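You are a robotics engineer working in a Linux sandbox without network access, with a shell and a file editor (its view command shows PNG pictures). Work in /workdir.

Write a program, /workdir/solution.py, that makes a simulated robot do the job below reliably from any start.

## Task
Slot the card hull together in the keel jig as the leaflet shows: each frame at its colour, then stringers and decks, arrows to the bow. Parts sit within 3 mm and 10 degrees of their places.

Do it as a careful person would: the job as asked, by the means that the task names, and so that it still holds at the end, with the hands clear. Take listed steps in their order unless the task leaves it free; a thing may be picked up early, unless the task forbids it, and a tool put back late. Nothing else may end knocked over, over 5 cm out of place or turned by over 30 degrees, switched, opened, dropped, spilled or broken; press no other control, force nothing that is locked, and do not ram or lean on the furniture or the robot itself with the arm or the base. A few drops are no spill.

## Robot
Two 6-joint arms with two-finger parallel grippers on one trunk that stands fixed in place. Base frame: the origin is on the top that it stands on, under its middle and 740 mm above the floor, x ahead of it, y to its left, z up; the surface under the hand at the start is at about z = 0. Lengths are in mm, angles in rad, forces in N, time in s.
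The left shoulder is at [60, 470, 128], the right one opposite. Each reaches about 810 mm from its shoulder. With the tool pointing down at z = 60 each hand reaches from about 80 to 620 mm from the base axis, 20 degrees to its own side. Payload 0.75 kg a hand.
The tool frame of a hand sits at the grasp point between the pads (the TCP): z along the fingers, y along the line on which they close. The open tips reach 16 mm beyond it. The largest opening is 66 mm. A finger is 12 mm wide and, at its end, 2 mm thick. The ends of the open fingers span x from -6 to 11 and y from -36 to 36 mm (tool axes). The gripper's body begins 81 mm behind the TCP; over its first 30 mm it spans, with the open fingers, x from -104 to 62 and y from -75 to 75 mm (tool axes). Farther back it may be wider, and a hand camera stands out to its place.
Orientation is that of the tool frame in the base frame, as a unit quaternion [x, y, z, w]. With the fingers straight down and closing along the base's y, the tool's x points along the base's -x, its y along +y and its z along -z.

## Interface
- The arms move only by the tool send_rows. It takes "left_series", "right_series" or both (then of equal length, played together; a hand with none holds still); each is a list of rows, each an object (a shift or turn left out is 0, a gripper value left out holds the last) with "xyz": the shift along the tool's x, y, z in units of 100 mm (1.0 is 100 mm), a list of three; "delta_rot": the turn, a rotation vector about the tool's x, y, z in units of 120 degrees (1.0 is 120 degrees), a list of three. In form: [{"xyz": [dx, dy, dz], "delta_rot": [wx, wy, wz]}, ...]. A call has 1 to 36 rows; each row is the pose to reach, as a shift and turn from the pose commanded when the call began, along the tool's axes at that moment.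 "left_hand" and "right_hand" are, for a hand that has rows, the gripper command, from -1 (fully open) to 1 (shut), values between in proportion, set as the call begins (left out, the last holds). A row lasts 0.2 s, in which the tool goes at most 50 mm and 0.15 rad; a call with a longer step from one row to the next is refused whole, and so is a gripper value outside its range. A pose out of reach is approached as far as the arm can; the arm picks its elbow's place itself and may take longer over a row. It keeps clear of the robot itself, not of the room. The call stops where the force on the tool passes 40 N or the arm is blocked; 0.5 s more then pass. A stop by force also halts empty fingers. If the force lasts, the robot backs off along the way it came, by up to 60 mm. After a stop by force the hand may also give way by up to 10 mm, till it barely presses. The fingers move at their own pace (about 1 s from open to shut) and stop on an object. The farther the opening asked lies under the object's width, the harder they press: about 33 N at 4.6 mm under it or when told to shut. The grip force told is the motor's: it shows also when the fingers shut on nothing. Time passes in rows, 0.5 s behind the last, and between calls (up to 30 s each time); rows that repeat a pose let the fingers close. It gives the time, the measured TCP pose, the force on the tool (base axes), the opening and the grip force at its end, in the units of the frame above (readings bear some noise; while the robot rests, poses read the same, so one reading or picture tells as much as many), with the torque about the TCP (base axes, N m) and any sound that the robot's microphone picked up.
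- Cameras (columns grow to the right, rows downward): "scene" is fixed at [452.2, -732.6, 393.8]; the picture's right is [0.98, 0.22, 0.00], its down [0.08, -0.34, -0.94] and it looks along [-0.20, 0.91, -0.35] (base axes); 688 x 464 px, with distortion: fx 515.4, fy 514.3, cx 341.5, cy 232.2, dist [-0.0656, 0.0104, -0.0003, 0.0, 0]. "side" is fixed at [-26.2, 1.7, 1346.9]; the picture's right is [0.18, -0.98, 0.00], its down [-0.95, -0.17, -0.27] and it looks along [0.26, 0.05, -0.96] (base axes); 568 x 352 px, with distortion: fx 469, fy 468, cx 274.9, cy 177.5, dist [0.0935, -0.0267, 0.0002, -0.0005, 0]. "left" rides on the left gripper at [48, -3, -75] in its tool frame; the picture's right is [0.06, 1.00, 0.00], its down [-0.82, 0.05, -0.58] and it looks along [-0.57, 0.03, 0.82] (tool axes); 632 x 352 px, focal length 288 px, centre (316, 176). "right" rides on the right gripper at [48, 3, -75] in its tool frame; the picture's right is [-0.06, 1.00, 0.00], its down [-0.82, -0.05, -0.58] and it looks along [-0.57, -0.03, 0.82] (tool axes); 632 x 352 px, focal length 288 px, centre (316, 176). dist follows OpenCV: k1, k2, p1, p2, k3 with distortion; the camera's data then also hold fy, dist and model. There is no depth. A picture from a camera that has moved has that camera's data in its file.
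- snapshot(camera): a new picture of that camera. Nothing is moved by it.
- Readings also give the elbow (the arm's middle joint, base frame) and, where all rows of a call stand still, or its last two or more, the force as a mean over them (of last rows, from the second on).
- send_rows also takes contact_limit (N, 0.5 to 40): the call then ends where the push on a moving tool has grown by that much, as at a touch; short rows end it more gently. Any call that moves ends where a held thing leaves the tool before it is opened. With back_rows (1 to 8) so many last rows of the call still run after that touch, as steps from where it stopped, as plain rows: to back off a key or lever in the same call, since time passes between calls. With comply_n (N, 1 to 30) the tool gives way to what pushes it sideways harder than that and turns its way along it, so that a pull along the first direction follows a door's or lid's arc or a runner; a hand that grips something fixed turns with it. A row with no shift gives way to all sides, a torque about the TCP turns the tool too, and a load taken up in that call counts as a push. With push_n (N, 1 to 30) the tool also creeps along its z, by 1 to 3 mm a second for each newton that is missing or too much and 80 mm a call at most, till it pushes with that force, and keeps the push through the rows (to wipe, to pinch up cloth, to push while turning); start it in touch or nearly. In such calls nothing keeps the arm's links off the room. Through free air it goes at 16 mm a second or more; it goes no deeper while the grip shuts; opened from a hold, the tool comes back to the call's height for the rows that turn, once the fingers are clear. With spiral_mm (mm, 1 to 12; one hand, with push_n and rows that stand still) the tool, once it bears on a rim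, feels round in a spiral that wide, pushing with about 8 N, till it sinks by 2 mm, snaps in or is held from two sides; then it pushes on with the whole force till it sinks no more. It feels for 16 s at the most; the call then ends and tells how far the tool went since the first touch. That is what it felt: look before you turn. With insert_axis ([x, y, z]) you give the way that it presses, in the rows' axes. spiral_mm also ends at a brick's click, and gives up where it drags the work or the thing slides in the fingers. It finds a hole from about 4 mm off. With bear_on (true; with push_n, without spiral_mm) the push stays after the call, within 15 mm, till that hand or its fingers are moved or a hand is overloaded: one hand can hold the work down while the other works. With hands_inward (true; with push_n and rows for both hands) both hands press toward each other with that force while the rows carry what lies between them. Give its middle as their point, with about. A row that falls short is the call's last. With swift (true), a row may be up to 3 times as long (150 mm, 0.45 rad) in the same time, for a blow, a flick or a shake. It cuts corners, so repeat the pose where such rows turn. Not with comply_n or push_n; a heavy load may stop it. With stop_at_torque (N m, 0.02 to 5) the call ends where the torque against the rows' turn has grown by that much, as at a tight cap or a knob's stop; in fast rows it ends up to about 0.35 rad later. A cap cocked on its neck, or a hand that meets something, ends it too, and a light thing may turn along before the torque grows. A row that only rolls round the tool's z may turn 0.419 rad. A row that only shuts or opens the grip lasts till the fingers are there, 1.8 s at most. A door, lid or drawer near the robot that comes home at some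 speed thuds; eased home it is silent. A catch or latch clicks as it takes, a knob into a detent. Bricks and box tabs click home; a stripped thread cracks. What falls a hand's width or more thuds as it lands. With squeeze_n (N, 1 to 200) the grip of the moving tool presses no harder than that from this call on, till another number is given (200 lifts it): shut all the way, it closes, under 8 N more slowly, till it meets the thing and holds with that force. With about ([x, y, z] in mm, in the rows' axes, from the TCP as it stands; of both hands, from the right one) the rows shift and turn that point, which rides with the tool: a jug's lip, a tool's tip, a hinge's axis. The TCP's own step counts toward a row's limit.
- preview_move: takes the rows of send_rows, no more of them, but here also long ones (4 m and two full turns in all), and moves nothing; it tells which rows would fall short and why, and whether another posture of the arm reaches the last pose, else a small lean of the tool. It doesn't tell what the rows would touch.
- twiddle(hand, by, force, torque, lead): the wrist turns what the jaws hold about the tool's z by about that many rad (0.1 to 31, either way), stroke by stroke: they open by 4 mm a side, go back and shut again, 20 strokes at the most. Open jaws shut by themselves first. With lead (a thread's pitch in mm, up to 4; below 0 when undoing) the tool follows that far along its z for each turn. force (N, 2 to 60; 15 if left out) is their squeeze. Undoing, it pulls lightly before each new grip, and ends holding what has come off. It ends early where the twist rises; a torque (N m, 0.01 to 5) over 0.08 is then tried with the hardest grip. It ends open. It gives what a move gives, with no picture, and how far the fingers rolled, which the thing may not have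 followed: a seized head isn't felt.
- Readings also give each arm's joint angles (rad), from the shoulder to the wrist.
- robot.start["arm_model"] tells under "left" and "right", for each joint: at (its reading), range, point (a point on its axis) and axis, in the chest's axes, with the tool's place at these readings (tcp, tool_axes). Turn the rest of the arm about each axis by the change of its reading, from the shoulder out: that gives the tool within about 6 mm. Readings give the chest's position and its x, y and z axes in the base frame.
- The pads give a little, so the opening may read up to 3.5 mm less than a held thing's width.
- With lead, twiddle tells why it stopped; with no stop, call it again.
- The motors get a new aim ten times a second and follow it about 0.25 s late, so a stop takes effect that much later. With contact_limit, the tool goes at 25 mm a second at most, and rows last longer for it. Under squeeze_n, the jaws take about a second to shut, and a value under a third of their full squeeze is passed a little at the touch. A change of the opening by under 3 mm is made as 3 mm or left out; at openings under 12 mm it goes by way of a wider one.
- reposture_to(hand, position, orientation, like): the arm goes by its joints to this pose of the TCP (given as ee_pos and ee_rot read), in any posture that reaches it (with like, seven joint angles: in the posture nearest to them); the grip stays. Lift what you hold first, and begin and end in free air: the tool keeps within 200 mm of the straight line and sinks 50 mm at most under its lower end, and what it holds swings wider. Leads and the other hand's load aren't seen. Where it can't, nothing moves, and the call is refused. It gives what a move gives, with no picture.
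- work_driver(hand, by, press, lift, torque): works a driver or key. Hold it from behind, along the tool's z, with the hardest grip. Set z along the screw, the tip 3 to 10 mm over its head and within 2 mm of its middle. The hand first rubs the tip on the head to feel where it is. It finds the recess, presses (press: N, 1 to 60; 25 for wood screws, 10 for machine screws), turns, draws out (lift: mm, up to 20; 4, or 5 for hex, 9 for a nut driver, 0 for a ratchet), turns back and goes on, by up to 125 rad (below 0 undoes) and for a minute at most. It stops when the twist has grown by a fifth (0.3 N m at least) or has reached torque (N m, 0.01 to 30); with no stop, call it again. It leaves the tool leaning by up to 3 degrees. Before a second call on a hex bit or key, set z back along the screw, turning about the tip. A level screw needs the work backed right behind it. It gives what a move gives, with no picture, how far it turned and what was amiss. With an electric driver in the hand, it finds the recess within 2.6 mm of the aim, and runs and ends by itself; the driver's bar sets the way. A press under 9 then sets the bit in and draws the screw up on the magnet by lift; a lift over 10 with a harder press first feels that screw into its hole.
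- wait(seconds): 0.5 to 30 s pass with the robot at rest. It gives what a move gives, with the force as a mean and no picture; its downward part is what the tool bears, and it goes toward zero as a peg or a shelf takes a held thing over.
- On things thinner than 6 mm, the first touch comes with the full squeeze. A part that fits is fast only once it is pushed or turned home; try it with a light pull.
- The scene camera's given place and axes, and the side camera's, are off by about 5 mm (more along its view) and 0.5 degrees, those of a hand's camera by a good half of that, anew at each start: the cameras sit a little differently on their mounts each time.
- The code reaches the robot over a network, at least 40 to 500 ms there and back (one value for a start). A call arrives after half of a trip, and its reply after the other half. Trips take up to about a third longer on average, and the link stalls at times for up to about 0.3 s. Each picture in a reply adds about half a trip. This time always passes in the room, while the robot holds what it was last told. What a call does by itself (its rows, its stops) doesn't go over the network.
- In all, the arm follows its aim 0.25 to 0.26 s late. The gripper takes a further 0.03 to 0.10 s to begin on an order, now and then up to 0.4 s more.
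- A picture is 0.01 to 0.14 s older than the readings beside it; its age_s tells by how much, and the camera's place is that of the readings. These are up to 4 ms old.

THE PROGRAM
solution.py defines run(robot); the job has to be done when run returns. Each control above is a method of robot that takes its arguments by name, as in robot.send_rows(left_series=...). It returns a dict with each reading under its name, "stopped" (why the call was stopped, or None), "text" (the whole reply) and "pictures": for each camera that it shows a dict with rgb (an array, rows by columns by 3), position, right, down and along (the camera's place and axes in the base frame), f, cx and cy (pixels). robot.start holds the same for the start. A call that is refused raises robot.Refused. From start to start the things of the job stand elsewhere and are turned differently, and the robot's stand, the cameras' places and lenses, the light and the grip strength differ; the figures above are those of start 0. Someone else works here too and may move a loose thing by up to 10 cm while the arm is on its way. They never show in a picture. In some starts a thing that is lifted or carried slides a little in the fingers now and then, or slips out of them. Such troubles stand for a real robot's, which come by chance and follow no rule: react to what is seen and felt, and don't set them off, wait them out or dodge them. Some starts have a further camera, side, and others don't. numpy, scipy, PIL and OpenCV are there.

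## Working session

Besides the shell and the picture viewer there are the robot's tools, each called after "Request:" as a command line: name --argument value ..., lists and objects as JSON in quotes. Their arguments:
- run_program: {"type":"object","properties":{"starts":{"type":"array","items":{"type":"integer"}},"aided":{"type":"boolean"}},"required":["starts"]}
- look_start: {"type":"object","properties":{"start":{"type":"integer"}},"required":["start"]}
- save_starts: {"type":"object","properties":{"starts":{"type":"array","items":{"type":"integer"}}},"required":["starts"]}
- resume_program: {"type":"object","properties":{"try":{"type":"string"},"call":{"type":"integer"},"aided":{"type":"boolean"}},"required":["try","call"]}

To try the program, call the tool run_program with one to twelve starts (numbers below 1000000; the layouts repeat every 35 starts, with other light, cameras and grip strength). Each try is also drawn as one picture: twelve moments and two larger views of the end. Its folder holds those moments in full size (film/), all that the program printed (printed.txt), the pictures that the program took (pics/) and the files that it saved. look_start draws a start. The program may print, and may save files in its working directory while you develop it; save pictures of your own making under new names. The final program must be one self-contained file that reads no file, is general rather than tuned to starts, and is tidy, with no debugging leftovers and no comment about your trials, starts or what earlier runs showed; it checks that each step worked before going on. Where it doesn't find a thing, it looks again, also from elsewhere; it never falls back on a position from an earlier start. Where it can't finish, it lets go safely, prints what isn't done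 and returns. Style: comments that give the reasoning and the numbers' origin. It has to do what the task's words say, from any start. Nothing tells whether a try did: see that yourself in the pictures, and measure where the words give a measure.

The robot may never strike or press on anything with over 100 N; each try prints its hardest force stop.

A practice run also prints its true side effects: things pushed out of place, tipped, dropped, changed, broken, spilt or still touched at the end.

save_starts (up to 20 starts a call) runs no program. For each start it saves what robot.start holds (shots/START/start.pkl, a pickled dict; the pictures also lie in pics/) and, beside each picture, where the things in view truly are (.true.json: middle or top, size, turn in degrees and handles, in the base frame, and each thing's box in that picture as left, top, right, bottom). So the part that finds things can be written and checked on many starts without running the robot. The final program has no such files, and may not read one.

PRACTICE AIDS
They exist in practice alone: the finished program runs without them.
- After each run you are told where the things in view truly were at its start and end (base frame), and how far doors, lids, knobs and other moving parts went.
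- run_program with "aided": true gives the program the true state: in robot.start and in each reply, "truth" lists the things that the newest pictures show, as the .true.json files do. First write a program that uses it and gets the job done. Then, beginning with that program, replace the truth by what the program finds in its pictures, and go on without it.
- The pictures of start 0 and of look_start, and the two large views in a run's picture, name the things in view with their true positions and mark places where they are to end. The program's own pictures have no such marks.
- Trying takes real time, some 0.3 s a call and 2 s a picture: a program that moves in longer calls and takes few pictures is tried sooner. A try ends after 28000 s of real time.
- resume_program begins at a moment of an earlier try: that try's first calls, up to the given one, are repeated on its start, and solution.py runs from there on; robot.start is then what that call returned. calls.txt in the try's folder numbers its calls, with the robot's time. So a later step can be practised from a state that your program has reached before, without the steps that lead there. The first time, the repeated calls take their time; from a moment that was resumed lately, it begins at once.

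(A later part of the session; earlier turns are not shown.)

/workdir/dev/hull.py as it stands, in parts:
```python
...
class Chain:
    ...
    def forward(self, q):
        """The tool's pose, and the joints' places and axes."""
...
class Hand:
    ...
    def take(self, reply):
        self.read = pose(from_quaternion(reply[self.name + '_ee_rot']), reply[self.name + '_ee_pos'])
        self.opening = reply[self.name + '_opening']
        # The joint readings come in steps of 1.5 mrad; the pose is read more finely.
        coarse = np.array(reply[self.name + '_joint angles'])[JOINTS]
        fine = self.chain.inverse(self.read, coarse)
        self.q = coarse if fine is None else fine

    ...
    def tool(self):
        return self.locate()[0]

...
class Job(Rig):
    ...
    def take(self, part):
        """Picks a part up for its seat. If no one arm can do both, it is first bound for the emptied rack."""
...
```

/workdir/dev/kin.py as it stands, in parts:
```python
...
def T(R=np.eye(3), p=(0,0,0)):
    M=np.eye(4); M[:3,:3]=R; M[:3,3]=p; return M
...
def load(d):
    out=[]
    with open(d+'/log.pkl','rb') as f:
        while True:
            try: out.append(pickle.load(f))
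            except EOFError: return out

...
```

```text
truly, at the start (base frame, mm): keel middle [473.0, 75.0, 36.0], turned -90.0 degrees; red frame middle [335.0, 30.0, 31.0], turned -90.0 degrees; orange frame middle [335.0, 190.0, 31.0], turned -90.0 degrees; yellow frame middle [335.0, -50.0, 31.0], turned -90.0 degrees; green frame middle [335.0, 110.0, 31.0], turned -90.0 degrees; teal frame middle [335.0, 230.0, 31.0], turned -90.0 degrees; blue frame middle [335.0, -90.0, 31.0], turned -90.0 degrees; purple frame middle [335.0, 150.0, 31.0], turned -90.0 degrees; pink frame middle [335.0, -10.0, 31.0], turned -90.0 degrees; black frame middle [335.0, 70.0, 31.0], turned -90.0 degrees; stringer middle [409.0, 70.0, 14.0], turned -90.0 degrees; stringer middle [455.0, 77.0, 14.0], turned -90.0 degrees; bow deck middle [472.0, -245.0, 10.0], turned 167.0 degrees; fore deck middle [333.0, 458.0, 10.0], turned -111.0 degrees; middle deck middle [240.0, -221.0, 10.0], turned -99.0 degrees; stern deck middle [79.0, 268.0, 10.0], turned 103.0 degrees
truly, at the end (base frame, mm): keel middle [217.0, 75.0, 44.0], turned -90.0 degrees; orange frame middle [217.0, 178.0, 41.0], turned -90.0 degrees; yellow frame middle [217.0, 136.0, 41.0], turned -90.0 degrees; green frame middle [217.0, 94.0, 41.0], turned -90.0 degrees; teal frame middle [217.0, 52.0, 41.0], turned -90.0 degrees; blue frame middle [217.0, 10.0, 41.0], turned -90.0 degrees; purple frame middle [217.0, -32.0, 41.0], turned -90.0 degrees; pink frame middle [217.0, -74.0, 41.0], turned -90.0 degrees; black frame middle [217.0, -116.0, 41.0], turned -90.0 degrees; stringer middle [239.0, 31.0, 58.0], turned -90.0 degrees; stringer middle [195.0, 31.0, 58.0], turned -90.0 degrees; bow deck middle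 [217.0, 231.0, 76.0], turned -90.0 degrees; fore deck middle [217.0, 115.0, 76.0], turned -90.0 degrees; middle deck middle [217.0, 10.0, 76.0], turned -90.0 degrees; stern deck middle [217.0, -84.0, 76.0], turned -90.0 degrees; gun platform middle [200.0, -380.0, 16.0], turned -90.0 degrees
2  0.1  0.1]
   875.0 c503 l  4 to [-117.8 -141.1   90.6] miss [ 0.6  0.4 -0.5  0.1  0.1  0.1] open 23.4 grip 12.8 F [ 10. -32.   2.]
   876.2 c504 l  2 to [-117.8 -141.1   87.6] miss [ 0.8  0.   1.8  0.  -0.   0.1] open 23.4 grip 13.1 F [ 10. -32.   5.]
      see 207r 208l 0.70/552 0.75/503 0.2s (0.2 0.0) (0.4 0.0) | hull [-0.2 -0.  -0.   1.2] | stern 0.80/76 0.78/147 by [ 0.  -0.   0.   0.1  0.   0. ] off [ 0.5 -0.6  0.  -0.1 -0.8  0.1]
LET_GO [c506] left stern deck keel
   879.9 c507 l  6 to [-116.6 -142.    89.5] miss [-0.1 -0.   3.2 -0.2 -0.   0. ] open 36.4 grip 0.0 F [-5. 17. -5.]
   881.4 c508 l  3 to [-116.7 -142.   107.8] miss [ 0.1 -0.5 -0.5 -0.2  0.   0. ] open 36.4 grip 0.1 F [-10.  30.  -6.]
   883.0 c509 l  3 to [-116.5 -142.6  125.7] miss [ 0.2 -0.  -0.5 -0.   0.  -0.1] open 36.4 grip 0.1 F [-10.  31.  -8.]
      see 209r 210l 0.70/575 0.72/525 0.3s (0.1 0.0) (0.2 0.1) | hull [-0.3 -0.1 -0.   0.5] | stern 0.84/89 0.83/120 by [-0.1  0.1 -0.2  0.3  0.3 -0.1] off [ 0.3 -0.5 -0.1  0.3 -0.5  0. ]
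      arrow [[None, -0.12], [0.83, -0.08]]
FINISH [c511]
   890.8 c512 l 24 to [-76.2 228.7 217.7] miss [-0.2  0.8 -0.6  0.3 -0.1  0.1] open 66.0 grip 0.0 F [ 9. -8.  3.]
   894.2 c513 r 10 to [ -70.6 -366.7  216.4] miss [-0.2  0.1 -0.7  0.3 -0.1  0.1] open 66.0 grip 0.1 F [-8. -7. -9.]
The hull is built.
END keel [217.3  74.   42.8] off [-0.3 -0.1 -0.  -0.   0.5  0. ]
END red frame [218.7 219.   39.4] off [ 0.5  0.   0.   0.1 -0.7  0.1]
END orange frame [218.4 176.4  39.5] off [ 0.3 -0.4  0.   0.3 -0.1 -0. ]
END yellow frame [218.4 134.6  39.7] off [ 0.3 -0.4  0.1  0.   0.6  0.7]
END green frame [217.9  92.8  39.8] off [ 0.3 -0.1  0.   0.1  0.4  0.6]
END teal frame [217.2  50.7  39.9] off [ 0.2 -0.2 -0.   0.4 -0.   0.4]
END blue frame [216.8   9.   39.9] off [ 0.3  0.  -0.1  0.1 -0.4  0.2]
END purple frame [216.3 -33.1  40.1] off [ 0.1 -0.3 -0.  -0.3 -0.1  0.2]
END pink frame [216.  -75.   40.1] off [ 0.2 -0.1 -0.2 -0.3 -0.3  0.4]
END black frame [ 215.7 -117.    40.3] off [ 0.3  0.1 -0.2  0.2 -0.2 -0.1]
END far stringer [239.5  29.9  56.4] off [ 0.5  0.  -0.2  0.1 -0.4  0.1]
END near stringer [194.9  29.9  56.9] off [-0.7 -0.2 -0.4  0.4  3.6  0.2]
END bow deck [219.2 229.6  74. ] off [ 0.1 -0.5  0.2 -0.1 -0.3  0. ]
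END fore deck [218.1 114.   74.3] off [ 0.   0.   0.1  0.4 -0.5  0.1]
END middle deck [216.9   9.2  74.4] off [-0.2  0.3 -0.1  1.  -0.5  0.3]
END stern deck [216.6 -85.5  74.7] off [ 0.3 -0.5 -0.1  0.3 -0.5  0. ]
real 1113 cpu 52 sim 894.2

start 32: the program ran to its end; ended at 326 s after 267 calls; force stops 9, the hardest at 40 N; side effects: none; picture: runs/013_start32/film.png
truly, at the start (base frame, mm): keel middle [473.0, 25.0, 36.0], turned -90.0 degrees; red frame middle [335.0, -20.0, 31.0], turned -90.0 degrees; orange frame middle [335.0, 140.0, 31.0], turned -90.0 degrees; yellow frame middle [335.0, -100.0, 31.0], turned -90.0 degrees; green frame middle [335.0, 60.0, 31.0], turned -90.0 degrees; teal frame middle [335.0, 180.0, 31.0], turned -90.0 degrees; blue frame middle [335.0, -140.0, 31.0], turned -90.0 degrees; purple frame middle [335.0, 100.0, 31.0], turned -90.0 degrees; pink frame middle [335.0, -60.0, 31.0], turned -90.0 degrees; black frame middle [335.0, 20.0, 31.0], turned -90.0 degrees; stringer middle [409.0, 20.0, 14.0], turned -90.0 degrees; stringer middle [441.0, 20.0, 14.0], turned -90.0 degrees; bow deck middle [354.0, -195.0, 10.0], turned -1.0 degrees; fore deck middle [435.0, 345.0, 10.0], turned -170.0 degrees; middle deck middle [24.0, -270.0, 10.0], turned -37.0 degrees; stern deck middle [91.0, 325.0, 10.0], turned -176.0 degrees
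truly, at the end (base frame, mm): keel middle [217.0, 32.0, 49.0], turned -90.0 degrees; red frame middle [217.0, 177.0, 50.0], turned -90.0 degrees; orange frame middle [217.0, 135.0, 49.0], turned -90.0 degrees; yellow frame middle [217.0, 93.0, 48.0], turned -90.0 degrees; green frame middle [217.0, 51.0, 47.0], turned -90.0 degrees; teal frame middle [217.0, 10.0, 46.0], turned -90.0 degrees; blue frame middle [217.0, -33.0, 45.0], turned -90.0 degrees; purple frame middle [292.0, -66.0, 41.0], turned -90.0 degrees; pink frame middle [335.0, -60.0, 31.0], turned -90.0 degrees; black frame middle [335.0, 20.0, 31.0], turned -90.0 degrees; stringer middle [409.0, 20.0, 14.0], turned -90.0 degrees; stringer middle [441.0, 20.0, 14.0], turned -90.0 degrees; bow deck middle [354.0, -195.0, 10.0], turned -1.0 degrees; fore deck middle [435.0, 345.0, 10.0], turned -170.0 degrees; middle deck middle [24.0, -270.0, 10.0], turned -37.0 degrees; stern deck middle [91.0, 325.0, 10.0], turned -176.0 degrees
  0.2 -0.1] open 2.6 grip 33.1 F [-1. 12. -4.]
Trying again: the left arm stopped: stopped in row 6 (left hand): the force on the tool passed its limit at 40 N (the readings are from after the stop); the commanded pose is now the measured one.
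RECOVER [c261] purple frame
   316.8 c263 l  3 to [-132.5 -101.9  144.6] miss [ 0.9  0.5 -1.1 -0.2  0.   0.1] open 2.6 grip 33.4 F [-2. 13. -2.]
TROUBLE the purple frame cannot be put in its place
Not done: the purple frame cannot be put in its place.
FINISH [c263]
PUT_BACK [c263] purple frame
   !! send_rows stopped in row 3 (left hand): the force on the tool passed its limit at 40 N (the readings are from after the stop); the commanded pose is now the measured one
TROUBLE the left arm stopped: stopped in row 3 (left hand): the force on the tool passed its limit at 40 N (the readings are from after the stop); the commanded pose is now the measured one
   317.9 c264 l 11 to [-14.5  79.7 144.5] miss [-110.7 -167.6   -1.5    0.2    0.3   -0.3] open 2.6 grip 33.0 F [-4. 34. -8.]
Not done: the left arm stopped: stopped in row 3 (left hand): the force on the tool passed its limit at 40 N (the readings are from after the stop); the commanded pose is now the measured one.
   322.9 c266 l 18 to [-75.8 281.3 215.4] miss [ 1.  -1.8  0.5  0.1 -0.  -0.1] open 66.0 grip 0.1 F [ 10. -10.   5.]
   325.8 c267 r 10 to [ -73.8 -314.   215.7] miss [ 1.1  3.5 -7.  -0.8  1.2  0.9] open 66.0 grip 0.0 F [-9. -6. -7.]
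Not in place: purple frame, pink frame, black frame, far stringer, near stringer, bow deck, fore deck, middle deck, stern deck.
END keel [219.2  21.7  44.2] off [ 0.1  0.1 -0.1 -0.  -0.1  0. ]
END red frame [219.8 166.6  41.2] off [ 0.4  0.  -0.   0.4 -0.7  0. ]
END orange frame [219.8 124.5  41.1] off [ 0.4 -0.  -0.1  0.3 -0.3  0.1]
END yellow frame [219.6  82.7  41. ] off [ 0.2  0.1 -0.2  0.3 -0.   0.6]
END green frame [219.5  40.6  41. ] off [ 0.2 -0.  -0.2  0.2  0.1  0.3]
END teal frame [219.3  -1.5  41. ] off [ 0.1 -0.2 -0.1  0.1  0.1  0.3]
END blue frame [219.  -43.2  41.2] off [ 0.   0.1  0.1  0.1  0.1 -0. ]
END purple frame [263.9 294.9 183.1] off [ 37.1 386.2 143.4   7.   20.  -44.7]
END pink frame [336.7 -63.8  31.1] off [117.8  63.9 -10.    0.   -0.   -0. ]
END black frame [336.9  16.2  31.1] off [117.7 185.9 -10.   -0.    0.1  -0.1]
END far stringer [411.   15.9  14. ] off [169.8  38.9 -44.1   0.    0.1   0. ]
END near stringer [443.   15.8  13.9] off [246.1  38.8 -44.1   0.   -1.7  -0. ]
real 424 cpu 19 sim 325.8
```

```bash
cd /workdir
grep -n "TROUBLE" runs/013_start*/printed.txt | cut -c1-170 | awk -F: '{k=$1 $3 $4; if(!(k in s)){s[k]=1; print}}'; grep -n -A28 "FIT_IN.*purple" runs/013_start32/printed.txt | head -50 | cut -c1-220
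```

```text
runs/013_start12/printed.txt:580:TROUBLE the stern deck is not where it was
runs/013_start17/printed.txt:91:TROUBLE the left arm stopped: stopped in row 13 (left hand): the arm was blocked (upper arm on something outside); the commanded pose is n
runs/013_start17/printed.txt:98:TROUBLE the left arm stopped: stopped in row 5 (left hand): the force on the tool passed its limit at 40 N (the readings are from after th
runs/013_start17/printed.txt:376:TROUBLE the left arm stopped: stopped in row 10 (left hand): the arm was blocked (upper arm on something outside); the commanded pose is 
runs/013_start17/printed.txt:428:TROUBLE the left arm stopped: stopped in row 11 (left hand): the arm was blocked (upper arm on something outside); the commanded pose is 
runs/013_start17/printed.txt:477:TROUBLE the bow deck cannot be put in its place
runs/013_start2/printed.txt:385:TROUBLE the left arm stopped: stopped in row 11 (left hand): the arm was blocked (upper arm on something outside); the commanded pose is n
runs/013_start2/printed.txt:404:TROUBLE the left arm stopped: stopped in row 10 (left hand): the arm was blocked (upper arm on something outside); the commanded pose is n
runs/013_start2/printed.txt:522:TROUBLE the bow deck cannot be put in its place
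runs/013_start29/printed.txt:367:TROUBLE the left arm stopped: stopped in row 11 (left hand): the arm was blocked (upper arm on something outside); the commanded pose is 
runs/013_start29/printed.txt:504:TROUBLE the bow deck cannot be put in its place
runs/013_start3/printed.txt:373:TROUBLE the left arm stopped: stopped in row 11 (left hand): the arm was blocked (upper arm on something outside); the commanded pose is n
runs/013_start3/printed.txt:392:TROUBLE the left arm stopped: stopped in row 12 (left hand): the arm was blocked (upper arm on something outside); the commanded pose is n
runs/013_start3/printed.txt:510:TROUBLE the bow deck cannot be put in its place
runs/013_start32/printed.txt:226:TROUBLE the left arm stopped: stopped in row 6 (left hand): the force on the tool passed its limit at 40 N (the readings are from after t
runs/013_start32/printed.txt:237:TROUBLE the left arm stopped: stopped in row 5 (left hand): the force on the tool passed its limit at 40 N (the readings are from after t
runs/013_start32/printed.txt:259:TROUBLE the left arm stopped: stopped in row 4 (left hand): the force on the tool passed its limit at 40 N (the readings are from after t
runs/013_start32/printed.txt:308:TROUBLE the purple frame cannot be put in its place
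runs/013_start32/printed.txt:313:TROUBLE the left arm stopped: stopped in row 3 (left hand): the force on the tool passed its limit at 40 N (the readings are from after t
runs/013_start7/printed.txt:633:TROUBLE the left arm does not reach
206:FIT_IN [c194] purple frame
207-TAKE [c194] purple frame
208-   250.2 c195 r 16 to [-116.1 -253.2  133.4] miss [ 0.2 -0.2  1.3 -0.  -0.4  0.2] open 66.0 grip 0.1 F [ 9.  9. -0.]
209-PICK [c195] left purple frame  grasp [-13.   0.  40.] z [0.34, 0.0, -0.94]
210-   257.1 c196 l 17 to [-15.4  80.  105. ] miss [ 0.   0.5  0.6 -0.2  0.1  0.2] open 65.7 grip 0.0 F [-8. 16. -3.]
211-      see 78l 0.72/792 0.1s (1.2 0.2) | purple 0.77/55 by [-0.2 -0.1  0.  -0.   0.   0.1] at [-0.2 80.   6. ] 0.1
212-   258.5 c198 l  3 to [-15.6  79.9  87. ] miss [ 0.4 -1.1 -0.1 -0.1 -0.2  0. ] open 21.8 grip 0.0 F [ 2. -3.  6.]
213-      see 79l 0.73/890 0.1s (0.2 0.0) | purple 0.74/77 by [ 0.  -0.1  0.1 -0.   0.  -0.1] at [-0.2 79.9  6.1] -0.0
214-   260.3 c200 l  5 to [-15.5  79.9  62.1] miss [ 0.6  0.   0.1  0.1 -0.2  0. ] open 21.8 grip 0.0 F [ 1. -4.  8.]
215-      see 80l 0.74/811 0.1s (0.2 0.0)
216-   262.2 c202 l  6 to [-14.9  80.   61.9] miss [ 0.5  0.   0.5 -0.1  0.  -0.1] open 2.6 grip 33.4 F [0. 2. 0.]
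217-   264.0 c203 l  5 to [-14.4  80.   87.4] miss [ 0.1 -0.3 -1.4  0.1  0.1  0.1] open 2.6 grip 33.1 F [  0.   2. -10.]
218-   265.8 c204 l  6 to [-14.3  79.7 144.8] miss [ 0.3 -0.8 -1.2  0.   0.  -0.1] open 2.6 grip 33.3 F [ -0.  -0. -10.]
219-   268.6 c205 l 11 to [-132.7 -101.9  144.7] miss [-1.  -0.6 -0.3  0.2 -0.2 -0.1] open 2.6 grip 33.0 F [-3. 35. -8.]
220-   269.3 c206 r  1 to [-116.1 -253.2  133.4] miss [ 0.4 -0.1  1.5  0.1 -0.4  0.4] open 66.0 grip 0.0 F [-9. -6. -3.]
221-      see 81r 82l 0.71/577 0.74/447 0.2s (0.5 0.2) (1.1 0.2) | hull [ 0.   0.1 -0.1  0.1] | purple 0.79/66 0.76/78 by [-0.3 -0.8  0.1 -1.   0.  -0.3] off [-1.2 -0.9 72.5 -0.7 -0.3 -0.1]
222-SET_IN [c208] left purple frame
223-   271.8 c209 l  4 to [-132.3 -102.1  126.6] miss [ 0.1 -0.   2.  -0.4  0.2  0.1] open 2.6 grip 32.9 F [  1. -16.   6.]
224-      see 83r 84l 0.71/582 0.74/336 0.2s (0.7 0.1) (0.4 0.1) | hull [ 0.   0.1 -0.1  0. ] | purple 0.82/71 0.76/76 by [ 0.  -0.1 -0.1 -0.2 -0.   0. ] off [ 0.2 -0.5 56.9 -0.5  0.1  0.2]
225-   !! send_rows stopped in row 6 (left hand): the force on the tool passed its limit at 40 N (the readings are from after the stop); the commanded pose is now the measured one
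226-TROUBLE the left arm stopped: stopped in row 6 (left hand): the force on the tool passed its limit at 40 N (the readings are from after the stop); the commanded pose is now the measured one
227-   273.9 c212 l  7 to [-132.3 -102.1  106.6] miss [ 0.8  0.2 11.8 -0.3  0.2  0.3] open 2.6 grip 32.2 F [-0. 12. -4.]
228-Trying again: the left arm stopped: stopped in row 6 (left hand): the force on the tool passed its limit at 40 N (the readings are from after the stop); the commanded pose is now the measured one.
229-RECOVER [c212] purple frame
230-   275.9 c214 l  3 to [-131.5 -102.   144.9] miss [-0.   0.6 -0.9 -0.1 -0.1  0.1] open 2.6 grip 33.6 F [-4. 34. -9.]
231:FIT_IN [c214] purple frame
232-   276.8 c215 l  2 to [-132.3 -102.1  144.7] miss [ 0.2  0.6 -0.1  0.1  0.2 -0.1] open 2.6 grip 33.2 F [-3. 34. -8.]
233-   277.6 c216 r  1 to [-116.  -253.2  133.4] miss [-1.1 -0.7 -1.7 -0.2  0.1  0.1] open 66.0 grip 0.0 F [8. 6. 0.]
234-      see 85r 86l 0.70/570 0.74/449 0.2s (0.3 0.1) (0.6 0.1) | hull [ 0.1  0.1 -0.1  0. ] | purple 0.80/71 0.73/78 by [ 0.  -0.   0.1  0.  -0.1 -0.1] off [-0.4  1.2 72.5  0.1  0.1  0. ]
235-SET_IN [c218] left purple frame
236-   !! send_rows stopped in row 5 (left hand): the force on the tool passed its limit at 40 N (the readings are from after the stop); the commanded pose is now the measured one
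237-TROUBLE the left arm stopped: stopped in row 5 (left hand): the force on the tool passed its limit at 40 N (the readings are from after the stop); the commanded pose is now the measured one
238-   279.7 c219 l  4 to [-132.2 -102.1  126.5] miss [-0.8  0.7  1.6  0.3  0.2  0.2] open 2.6 grip 32.9 F [-3. 29. -8.]
239-Trying again: the left arm stopped: stopped in row 5 (left hand): the force on the tool passed its limit at 40 N (the readings are from after the stop); the commanded pose is now the measured one.
240-RECOVER [c219] purple frame
241-   281.6 c221 l  3 to [-133.  -101.4  144.7] miss [-0.5  0.3 -1.4 -0.1  0.   0.1] open 2.6 grip 33.0 F [-4. 33. -9.]
242:FIT_IN [c221] purple frame
243-   282.6 c222 l  2 to [-132.2 -102.1  144.6] miss [-0.3 -0.3 -0.9  0.1  0.1 -0. ] open 2.6 grip 32.5 F [-4. 23. -4.]
244-   283.4 c223 r  1 to [-116.  -253.1  133.4] miss [ 0.9  0.1  1.2 -0.1 -0.2  0.2] open 66.0 grip 0.1 F [-8. -8. -4.]
245-      see 87r 88l 0.70/574 0.74/447 0.2s (0.3 0.1) (0.3 0.0) | hull [ 0.1  0.1 -0.1 -0.1] | purple 0.82/67 0.74/76 by [ 0.1 -0.   0.  -0.  -0.1  0. ] off [ 0.2  0.  72.1  0.   0.   0.1]
246-SET_IN [c225] left purple frame
247-   !! send_rows stopped in row 5 (left hand): the force on the tool passed its limit at 40 N (the readings are from after the stop); the commanded pose is now the measured one
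248-TROUBLE the left arm stopped: stopped in row 5 (left hand): the force on the tool passed its limit at 40 N (the readings are from after the stop); the commanded pose is now the measured one
249-   285.6 c226 l  4 to [-132.3 -102.1  126.5] miss [ 0.4  0.7 -4.   0.5  0.  -0.1] open 2.6 grip 33.1 F [-2. 17. -5.]
250-Trying again: the left arm stopped: stopped in row 5 (left hand): the force on the tool passed its limit at 40 N (the readings are from after the stop); the commanded pose is now the measured one.
251-RECOVER [c226] purple frame
252-   287.5 c228 l  3 to [-132.  -101.4  144.6] miss [-0.2  0.5 -1.6  0.2 -0.  -0.2] open 2.6 grip 33.3 F [-4. 32. -7.]
253:FIT_IN [c228] purple frame
254-   288.5 c229 l  2 to [-132.3 -102.1  144.6] miss [ 0.2  0.9 -0.8  0.3  0.1 -0.3] open 2.6 grip 33.3 F [  1. -14.  -0.]
255-   289.3 c230 r  1 to [-116.  -253.1  133.4] miss [-1.2 -1.4 -0.3 -0.5  0.   0.3] open 66.0 grip 0.1 F [12.  7.  2.]
```

View /workdir/runs/013_start17/film.png

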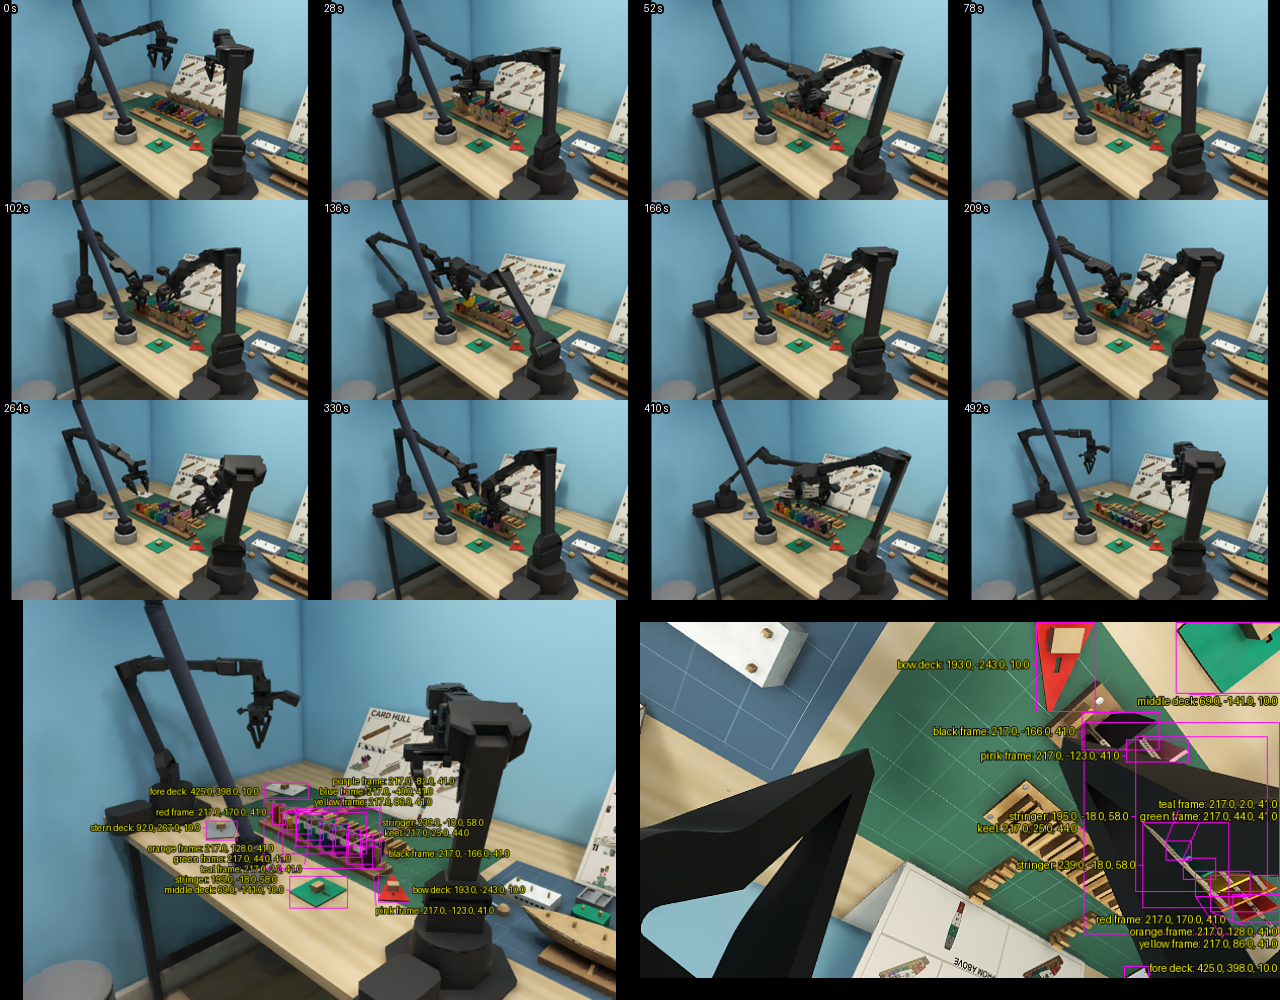

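```bash
cd /workdir; sed -n 255,316p runs/013_start32/printed.txt | grep -v "see \|Trying\|TROUBLE" | cut -c1-150; cat dev/rep.py; sed -n '/class Log/,/^class\|^def/p' dev/kin.py
```

```text
   289.3 c230 r  1 to [-116.  -253.1  133.4] miss [-1.2 -1.4 -0.3 -0.5  0.   0.3] open 66.0 grip 0.1 F [12.  7.  2.]
SET_IN [c232] left purple frame
   !! send_rows stopped in row 4 (left hand): the force on the tool passed its limit at 40 N (the readings are from after the stop); the commanded pos
   291.2 c233 l  4 to [-132.2 -102.1  126.4] miss [-0.  -0.3 -2.   0.7  0.2 -0.1] open 2.6 grip 33.2 F [-3. 28. -7.]
RECOVER [c233] purple frame
   293.1 c235 l  3 to [-132.2 -102.4  144.6] miss [ 0.2 -2.2  1.2 -0.4 -0.1  0. ] open 2.6 grip 33.3 F [-1. -2.  3.]
FIT_IN [c235] purple frame
   294.1 c236 l  2 to [-132.2 -102.1  144.5] miss [-0.3  2.3 -9.6  1.4  0.3  0.2] open 2.6 grip 32.7 F [ 0. -3. -6.]
   295.0 c237 r  1 to [-115.9 -253.1  133.4] miss [-0.9 -0.1 -1.7 -0.2  0.5  0.2] open 66.0 grip 0.0 F [-9. -9. -2.]
SET_IN [c239] left purple frame
   !! send_rows stopped in row 4 (left hand): the force on the tool passed its limit at 40 N (the readings are from after the stop); the commanded pos
   297.5 c240 l  3 to [-132.4 -102.2  126.7] miss [-0.2  0.4 -1.7  0.3  0.1 -0.1] open 2.6 grip 32.9 F [-0. -1.  0.]
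RECOVER [c240] purple frame
   299.5 c242 l  3 to [-132.6 -101.8  144.8] miss [ 0.4  0.1  1.  -0.2 -0.1 -0.1] open 2.6 grip 33.0 F [-3. 32. -8.]
FIT_IN [c242] purple frame
   300.4 c243 l  2 to [-132.4 -102.2  144.7] miss [ 0.1 -0.1  2.8 -0.2  0.  -0.2] open 2.6 grip 33.2 F [  3. -21.   3.]
   301.2 c244 r  1 to [-115.9 -253.2  133.4] miss [-1.4 -0.9 -1.2 -0.3  0.3 -0.1] open 66.0 grip 0.2 F [12.  8. -1.]
SET_IN [c246] left purple frame
   !! send_rows stopped in row 5 (left hand): the force on the tool passed its limit at 40 N (the readings are from after the stop); the commanded pos
   303.4 c247 l  5 to [-132.2 -102.1  126.4] miss [ 0.6 -0.4 -2.9  0.1  0.  -0. ] open 2.6 grip 33.6 F [-2. 17. -5.]
RECOVER [c247] purple frame
   305.3 c249 l  3 to [-131.7 -102.5  144.5] miss [-0.1 -0.1  0.  -0.1  0.1  0. ] open 2.6 grip 32.9 F [-4. 31. -8.]
FIT_IN [c249] purple frame
   306.3 c250 l  2 to [-132.2 -102.1  144.5] miss [-0.5 -0.2 -3.1  0.3 -0.1  0.2] open 2.6 grip 33.5 F [  5. -36.   6.]
   307.1 c251 r  1 to [-115.9 -253.1  133.4] miss [ 1.2  0.6 -3.2 -0.6  0.6  0.1] open 66.0 grip 0.0 F [-9. -6. -4.]
SET_IN [c253] left purple frame
   !! send_rows stopped in row 4 (left hand): the force on the tool passed its limit at 40 N (the readings are from after the stop); the commanded pos
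   308.8 c254 l  4 to [-132.2 -102.   126.5] miss [-0.3  1.5  1.5  0.4 -0.   0.4] open 2.6 grip 33.1 F [-2. 25. -8.]
RECOVER [c254] purple frame
   310.8 c256 l  3 to [-132.5 -100.5  144.6] miss [-0.5  0.6  0.5 -0.1  0.2 -0.1] open 2.6 grip 33.2 F [-3. 34. -9.]
FIT_IN [c256] purple frame
   311.8 c257 l  2 to [-132.2 -102.   144.6] miss [-0.  -1.   0.4 -0.3  0.   0.1] open 2.6 grip 33.6 F [-4. 32. -8.]
   312.5 c258 r  1 to [-115.9 -253.1  133.4] miss [-1.2 -1.  -2.2 -0.6  0.5  0.2] open 66.0 grip 0.1 F [12.  7. -2.]
SET_IN [c260] left purple frame
   !! send_rows stopped in row 6 (left hand): the force on the tool passed its limit at 40 N (the readings are from after the stop); the commanded pos
   314.9 c261 l  5 to [-132.2 -102.1  126.4] miss [-0.3  0.2 -2.7  0.5  0.2 -0.1] open 2.6 grip 33.1 F [-1. 12. -4.]
RECOVER [c261] purple frame
   316.8 c263 l  3 to [-132.5 -101.9  144.6] miss [ 0.9  0.5 -1.1 -0.2  0.   0.1] open 2.6 grip 33.4 F [-2. 13. -2.]
Not done: the purple frame cannot be put in its place.
FINISH [c263]
PUT_BACK [c263] purple frame
   !! send_rows stopped in row 3 (left hand): the force on the tool passed its limit at 40 N (the readings are from after the stop); the commanded pos
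   317.9 c264 l 11 to [-14.5  79.7 144.5] miss [-110.7 -167.6   -1.5    0.2    0.3   -0.3] open 2.6 grip 33.0 F [-4. 34. -8.]
Not done: the left arm stopped: stopped in row 3 (left hand): the force on the tool passed its limit at 40 N (the readings are from after the stop); t
   322.9 c266 l 18 to [-75.8 281.3 215.4] miss [ 1.  -1.8  0.5  0.1 -0.  -0.1] open 66.0 grip 0.1 F [ 10. -10.   5.]
# replay helpers
import sys; sys.path.insert(0,'/workdir/dev')
import hull as H, wrap, pickle, numpy as np, cv2, os
from hull import *
from kin import load
class Run:
    def __init__(s,folder):
        s.folder=folder; s.L=L=load(folder); s.start=L[0][2]
        if s.start['time']>0.5: s.start=pickle.load(open(folder+'/first.pkl','rb'))
        s.snaps=[r['pictures'][k['camera']] for n,k,r in L if n=='snapshot']; s.names=[k['camera'] for n,k,r in L if n=='snapshot']
        s.seeks=[r for n,k,r in L if n=='note' and k=='seek']
        s.off=0
        if L[0][2]['time']>0.5 and s.seeks:
            k=0
            for n,kk,r in L:
                if n=='snapshot': k+=1
                if n=='note' and kk=='seek': s.off=max(r['no'])-k; break
        class R: start=s.start
        s.job=Job(R)
    def setup(s,seek):
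        wrap.restore(s.job,seek['state']); J=s.job
        views=[(Picture(s.snaps[i-1-s.off]),next(h for h in J.hands if h.name==s.names[i-1-s.off])) for i in seek['no']]
        return J,views,next(p for p in J.parts if p.name==seek['part'])
def d6(a,b): return wrap.d6(H,a,b)
class Log:
    """Robot wrapper that records every call."""
    def __init__(s, robot):
        s._r=robot; s.start=robot.start; s.Refused=robot.Refused; s.f=open('log.pkl','wb'); s.put('start',{},robot.start)
    def put(s,n,k,r): pickle.dump((n,k,r),s.f); s.f.flush()
    def note(s,n,v): s.put('note',n,v)
    def __getattr__(s,n):
        def f(**k):
            try: r=getattr(s._r,n)(**k)
            except s._r.Refused as e:
                s.put(n,k,{'refused':str(e)}); raise
            s.put(n,k,r); return r
        return f
def load(d):
```

```bash
cd /workdir/dev; cat > fr.py <<'X'
from rep import *
import glob
np.set_printoptions(suppress=True,linewidth=200,precision=2)
out=[]
for f in sorted(glob.glob('../runs/013_*')):
    L=load(f); st=L[0][2]
    class R: start=st
    J=Job(R); rows=[]
    for n,k,r in L:
        if n=='send_rows' and 'time' in r:
            for h in J.hands:
                if h.name+'_series' in k:
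                    h.take(r); tool,pl,ax=h.chain.forward(h.q)
                    Jm=np.vstack([np.cross(ax,tool[:3,3]-pl).T/1000,ax.T])
                    tau=Jm.T@np.r_[r[h.name+'_force'],r[h.name+'_wrist_torque']]
                    rows.append((h.side,*h.q,*tau,*r[h.name+'_force'],*r[h.name+'_elbow'],bool(r['stopped'])))
                    if r['stopped'] and 'blocked' in r['stopped']: print(f,'blocked elbow',r[h.name+'_elbow'],'q',h.q,'tcp',r[h.name+'_ee_pos'])
    rows=np.array(rows,float); out.append((f,rows))
    for s in (1,-1):
        a=rows[rows[:,0]==s]; print(f[-8:],s,'tau 2%',np.percentile(a[:,7:13],2,0),'98%',np.percentile(a[:,7:13],98,0),'maxF',np.linalg.norm(a[:,13:16],axis=1).max().round(),'elbow y',(a[:,17]*s).max(), 'x',a[:,16].min())
pickle.dump(out,open('../g/fr.pkl','wb'))
X
python3 fr.py
```

```text
3_start0 1 tau 2% [-1.53 -6.43 -5.28 -0.58 -3.15 -0.07] 98% [1.08 3.95 6.12 0.51 4.77 0.09] maxF 30.0 elbow y 574.9 x 28.0
3_start0 -1 tau 2% [-1.92 -4.69 -5.61 -0.73 -4.62 -0.08] 98% [2.16 4.52 6.58 0.88 5.67 0.07] maxF 37.0 elbow y 491.9 x 39.1
3_start1 1 tau 2% [-1.48 -5.51 -6.97 -0.71 -4.7  -0.07] 98% [1.62 4.85 7.73 0.59 5.99 0.09] maxF 35.0 elbow y 574.1 x 3.2
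3_start1 -1 tau 2% [-1.79 -3.84 -6.39 -0.63 -5.2  -0.09] 98% [1.5  4.33 6.15 0.65 4.64 0.11] maxF 35.0 elbow y 498.2 x 11.0
_start11 1 tau 2% [-1.37 -4.06 -5.4  -0.48 -3.13 -0.07] 98% [1.03 4.06 5.89 0.5  4.31 0.09] maxF 34.0 elbow y 576.0 x -47.1
_start11 -1 tau 2% [-1.06 -5.11 -6.83 -0.71 -4.76 -0.11] 98% [1.66 4.55 6.85 0.57 5.41 0.07] maxF 31.0 elbow y 493.0 x 33.9
_start12 1 tau 2% [-1.15 -5.24 -5.17 -0.61 -3.37 -0.08] 98% [0.94 4.52 6.63 0.55 4.82 0.07] maxF 31.0 elbow y 579.0 x -40.1
_start12 -1 tau 2% [-1.6  -4.27 -4.51 -0.64 -3.38 -0.08] 98% [1.44 4.09 5.76 0.75 4.1  0.08] maxF 27.0 elbow y 518.0 x -6.0
../runs/013_start17 blocked elbow [15.9, 541.0, 421.8] q [ 1.01 -0.47  2.49  0.01  0.61  0.03] tcp [210.8, 227.5, 119.5]
../runs/013_start17 blocked elbow [-11.0, 536.9, 417.9] q [ 0.75 -0.52  1.98 -0.06  1.8  -0.81] tcp [197.5, 358.3, 253.7]
../runs/013_start17 blocked elbow [-11.9, 537.2, 418.0] q [ 0.75 -0.52  1.98 -0.07  1.8  -0.81] tcp [199.1, 359.6, 253.6]
../runs/013_start17 blocked elbow [-12.0, 537.0, 417.8] q [ 0.75 -0.52  1.98 -0.06  1.8  -0.81] tcp [198.2, 358.3, 253.7]
../runs/013_start17 blocked elbow [-11.1, 537.0, 418.0] q [ 0.75 -0.52  1.98 -0.07  1.8  -0.8 ] tcp [199.4, 359.4, 254.5]
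../runs/013_start17 blocked elbow [-12.0, 536.9, 418.0] q [ 0.75 -0.52  1.98 -0.06  1.8  -0.81] tcp [198.1, 358.5, 253.2]
../runs/013_start17 blocked elbow [-12.0, 537.1, 418.2] q [ 0.74 -0.52  1.98 -0.07  1.79 -0.82] tcp [199.4, 359.3, 253.1]
../runs/013_start17 blocked elbow [-11.9, 536.9, 418.2] q [ 0.75 -0.52  2.   -0.06  1.81 -0.76] tcp [193.3, 362.1, 249.6]
../runs/013_start17 blocked elbow [-12.0, 537.0, 417.9] q [ 0.75 -0.52  1.98 -0.06  1.8  -0.81] tcp [198.0, 358.9, 254.0]
_start17 1 tau 2% [-1.71 -5.27 -6.08 -0.73 -3.98 -0.07] 98% [1.31 4.52 7.16 0.54 5.86 0.07] maxF 37.0 elbow y 541.0 x -34.9
_start17 -1 tau 2% [-2.07 -4.02 -4.57 -0.67 -4.25 -0.09] 98% [1.37 4.41 6.02 0.68 5.21 0.08] maxF 35.0 elbow y 508.9 x 11.0
../runs/013_start2 blocked elbow [-6.9, 537.0, 419.0] q [ 0.79 -0.51  1.98 -0.17  1.82 -0.74] tcp [207.6, 369.8, 254.7]
../runs/013_start2 blocked elbow [-8.9, 536.9, 418.9] q [ 0.77 -0.51  1.98 -0.17  1.82 -0.75] tcp [208.0, 371.9, 256.3]
../runs/013_start2 blocked elbow [-8.9, 536.9, 419.1] q [ 0.77 -0.52  1.98 -0.17  1.82 -0.76] tcp [208.2, 371.9, 255.3]
../runs/013_start2 blocked elbow [-6.0, 537.0, 418.9] q [ 0.79 -0.51  1.97 -0.17  1.82 -0.74] tcp [207.0, 368.6, 255.8]
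../runs/013_start2 blocked elbow [-7.1, 537.0, 419.1] q [ 0.78 -0.51  1.98 -0.17  1.82 -0.74] tcp [207.2, 370.0, 253.8]
../runs/013_start2 blocked elbow [-8.1, 537.0, 419.1] q [ 0.78 -0.51  1.98 -0.17  1.81 -0.76] tcp [208.2, 369.9, 254.2]
../runs/013_start2 blocked elbow [-7.0, 537.0, 419.0] q [ 0.78 -0.51  1.97 -0.17  1.82 -0.75] tcp [207.4, 370.5, 256.9]
../runs/013_start2 blocked elbow [-7.1, 537.0, 419.1] q [ 0.79 -0.51  1.98 -0.17  1.82 -0.75] tcp [207.1, 370.0, 255.8]
3_start2 1 tau 2% [-2.5  -6.05 -6.63 -0.78 -5.05 -0.07] 98% [1.54 4.87 7.27 0.71 6.38 0.08] maxF 40.0 elbow y 537.0 x -8.9
3_start2 -1 tau 2% [-1.79 -6.06 -7.2  -0.75 -6.63 -0.08] 98% [2.66 4.76 6.88 0.7  5.41 0.06] maxF 36.0 elbow y 491.1 x 33.9
../runs/013_start29 blocked elbow [-10.9, 537.0, 418.0] q [ 0.76 -0.52  1.99 -0.07  1.79 -0.78] tcp [197.6, 358.2, 249.9]
../runs/013_start29 blocked elbow [-9.9, 537.1, 418.1] q [ 0.76 -0.52  1.99 -0.08  1.79 -0.77] tcp [198.3, 358.4, 250.1]
../runs/013_start29 blocked elbow [-10.9, 537.1, 418.1] q [ 0.76 -0.52  1.99 -0.08  1.79 -0.78] tcp [198.9, 359.3, 250.5]
../runs/013_start29 blocked elbow [-11.9, 536.9, 418.0] q [ 0.75 -0.52  2.   -0.07  1.79 -0.78] tcp [197.9, 360.6, 248.5]
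../runs/013_start29 blocked elbow [-11.2, 537.0, 418.0] q [ 0.76 -0.52  1.99 -0.07  1.8  -0.77] tcp [197.2, 358.8, 250.7]
../runs/013_start29 blocked elbow [-9.9, 536.9, 418.0] q [ 0.76 -0.52  1.99 -0.07  1.8  -0.77] tcp [196.1, 358.2, 249.3]
../runs/013_start29 blocked elbow [-11.1, 536.9, 417.8] q [ 0.76 -0.52  1.99 -0.07  1.8  -0.78] tcp [197.1, 358.3, 250.3]
../runs/013_start29 blocked elbow [-12.0, 536.9, 418.1] q [ 0.75 -0.52  2.   -0.07  1.79 -0.78] tcp [198.4, 359.5, 249.0]
_start29 1 tau 2% [-1.7  -4.34 -5.77 -0.54 -4.49 -0.07] 98% [1.45 4.62 6.87 0.53 5.81 0.08] maxF 37.0 elbow y 537.1 x -12.0
_start29 -1 tau 2% [-1.7  -5.68 -6.21 -0.73 -5.41 -0.07] 98% [1.96 4.92 7.1  0.68 5.72 0.09] maxF 37.0 elbow y 494.0 x 29.8
../runs/013_start3 blocked elbow [-10.0, 542.0, 417.1] q [ 0.8  -0.53  1.99 -0.07  1.78 -0.71] tcp [194.6, 351.6, 252.7]
../runs/013_start3 blocked elbow [-11.0, 541.9, 417.1] q [ 0.79 -0.53  1.99 -0.07  1.77 -0.73] tcp [195.3, 352.6, 251.8]
../runs/013_start3 blocked elbow [-13.0, 541.9, 416.0] q [ 0.78 -0.54  2.   -0.06  1.77 -0.73] tcp [194.8, 353.2, 250.6]
../runs/013_start3 blocked elbow [-10.8, 542.2, 417.1] q [ 0.79 -0.53  1.98 -0.07  1.78 -0.72] tcp [194.9, 353.0, 254.0]
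../runs/013_start3 blocked elbow [-10.0, 542.1, 417.0] q [ 0.8  -0.53  1.99 -0.06  1.78 -0.71] tcp [193.3, 349.6, 251.2]
../runs/013_start3 blocked elbow [-10.9, 541.8, 416.9] q [ 0.79 -0.53  1.99 -0.06  1.78 -0.72] tcp [193.6, 351.6, 251.2]
../runs/013_start3 blocked elbow [-10.1, 542.0, 417.0] q [ 0.8  -0.53  1.98 -0.06  1.78 -0.72] tcp [192.8, 349.6, 253.3]
../runs/013_start3 blocked elbow [-12.1, 542.0, 417.2] q [ 0.79 -0.53  1.98 -0.06  1.78 -0.73] tcp [194.5, 352.3, 253.6]
3_start3 1 tau 2% [-1.52 -4.03 -6.1  -0.73 -4.09 -0.06] 98% [1.28 4.73 7.59 0.55 6.06 0.08] maxF 34.0 elbow y 542.2 x -13.0
3_start3 -1 tau 2% [-1.29 -3.85 -6.16 -0.5  -5.68 -0.09] 98% [1.75 3.77 5.22 0.65 3.79 0.07] maxF 35.0 elbow y 507.0 x 10.0
_start30 1 tau 2% [-1.2  -5.93 -6.38 -0.61 -3.92 -0.08] 98% [0.86 4.31 6.73 0.49 5.59 0.07] maxF 36.0 elbow y 570.9 x 2.9
_start30 -1 tau 2% [-1.89 -6.4  -5.18 -0.66 -3.09 -0.08] 98% [1.55 4.39 6.66 0.73 5.87 0.09] maxF 34.0 elbow y 527.9 x -10.0
_start32 1 tau 2% [-3.01 -3.94 -5.36 -0.61 -3.81 -0.08] 98% [1.5  4.97 7.24 0.69 6.52 0.06] maxF 37.0 elbow y 510.0 x 9.3
_start32 -1 tau 2% [-1.86 -3.41 -7.05 -0.76 -6.59 -0.08] 98% [2.37 4.29 5.71 0.53 3.48 0.14] maxF 36.0 elbow y 515.0 x 0.9
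3_start5 1 tau 2% [-1.84 -4.32 -6.39 -0.66 -3.93 -0.07] 98% [1.23 4.65 7.48 0.66 6.06 0.07] maxF 36.0 elbow y 577.0 x -2.8
3_start5 -1 tau 2% [-1.38 -4.77 -5.21 -0.69 -3.22 -0.06] 98% [1.84 4.87 6.78 0.75 5.1  0.08] maxF 36.0 elbow y 499.0 x 34.9
3_start7 1 tau 2% [-1.81 -4.22 -5.86 -0.62 -4.73 -0.08] 98% [1.53 4.74 7.16 0.56 5.82 0.07] maxF 35.0 elbow y 525.9 x -62.9
3_start7 -1 tau 2% [-2.31 -6.26 -6.33 -0.81 -4.53 -0.08] 98% [2.19 4.53 6.75 0.67 5.6  0.07] maxF 36.0 elbow y 585.9 x 26.1
```

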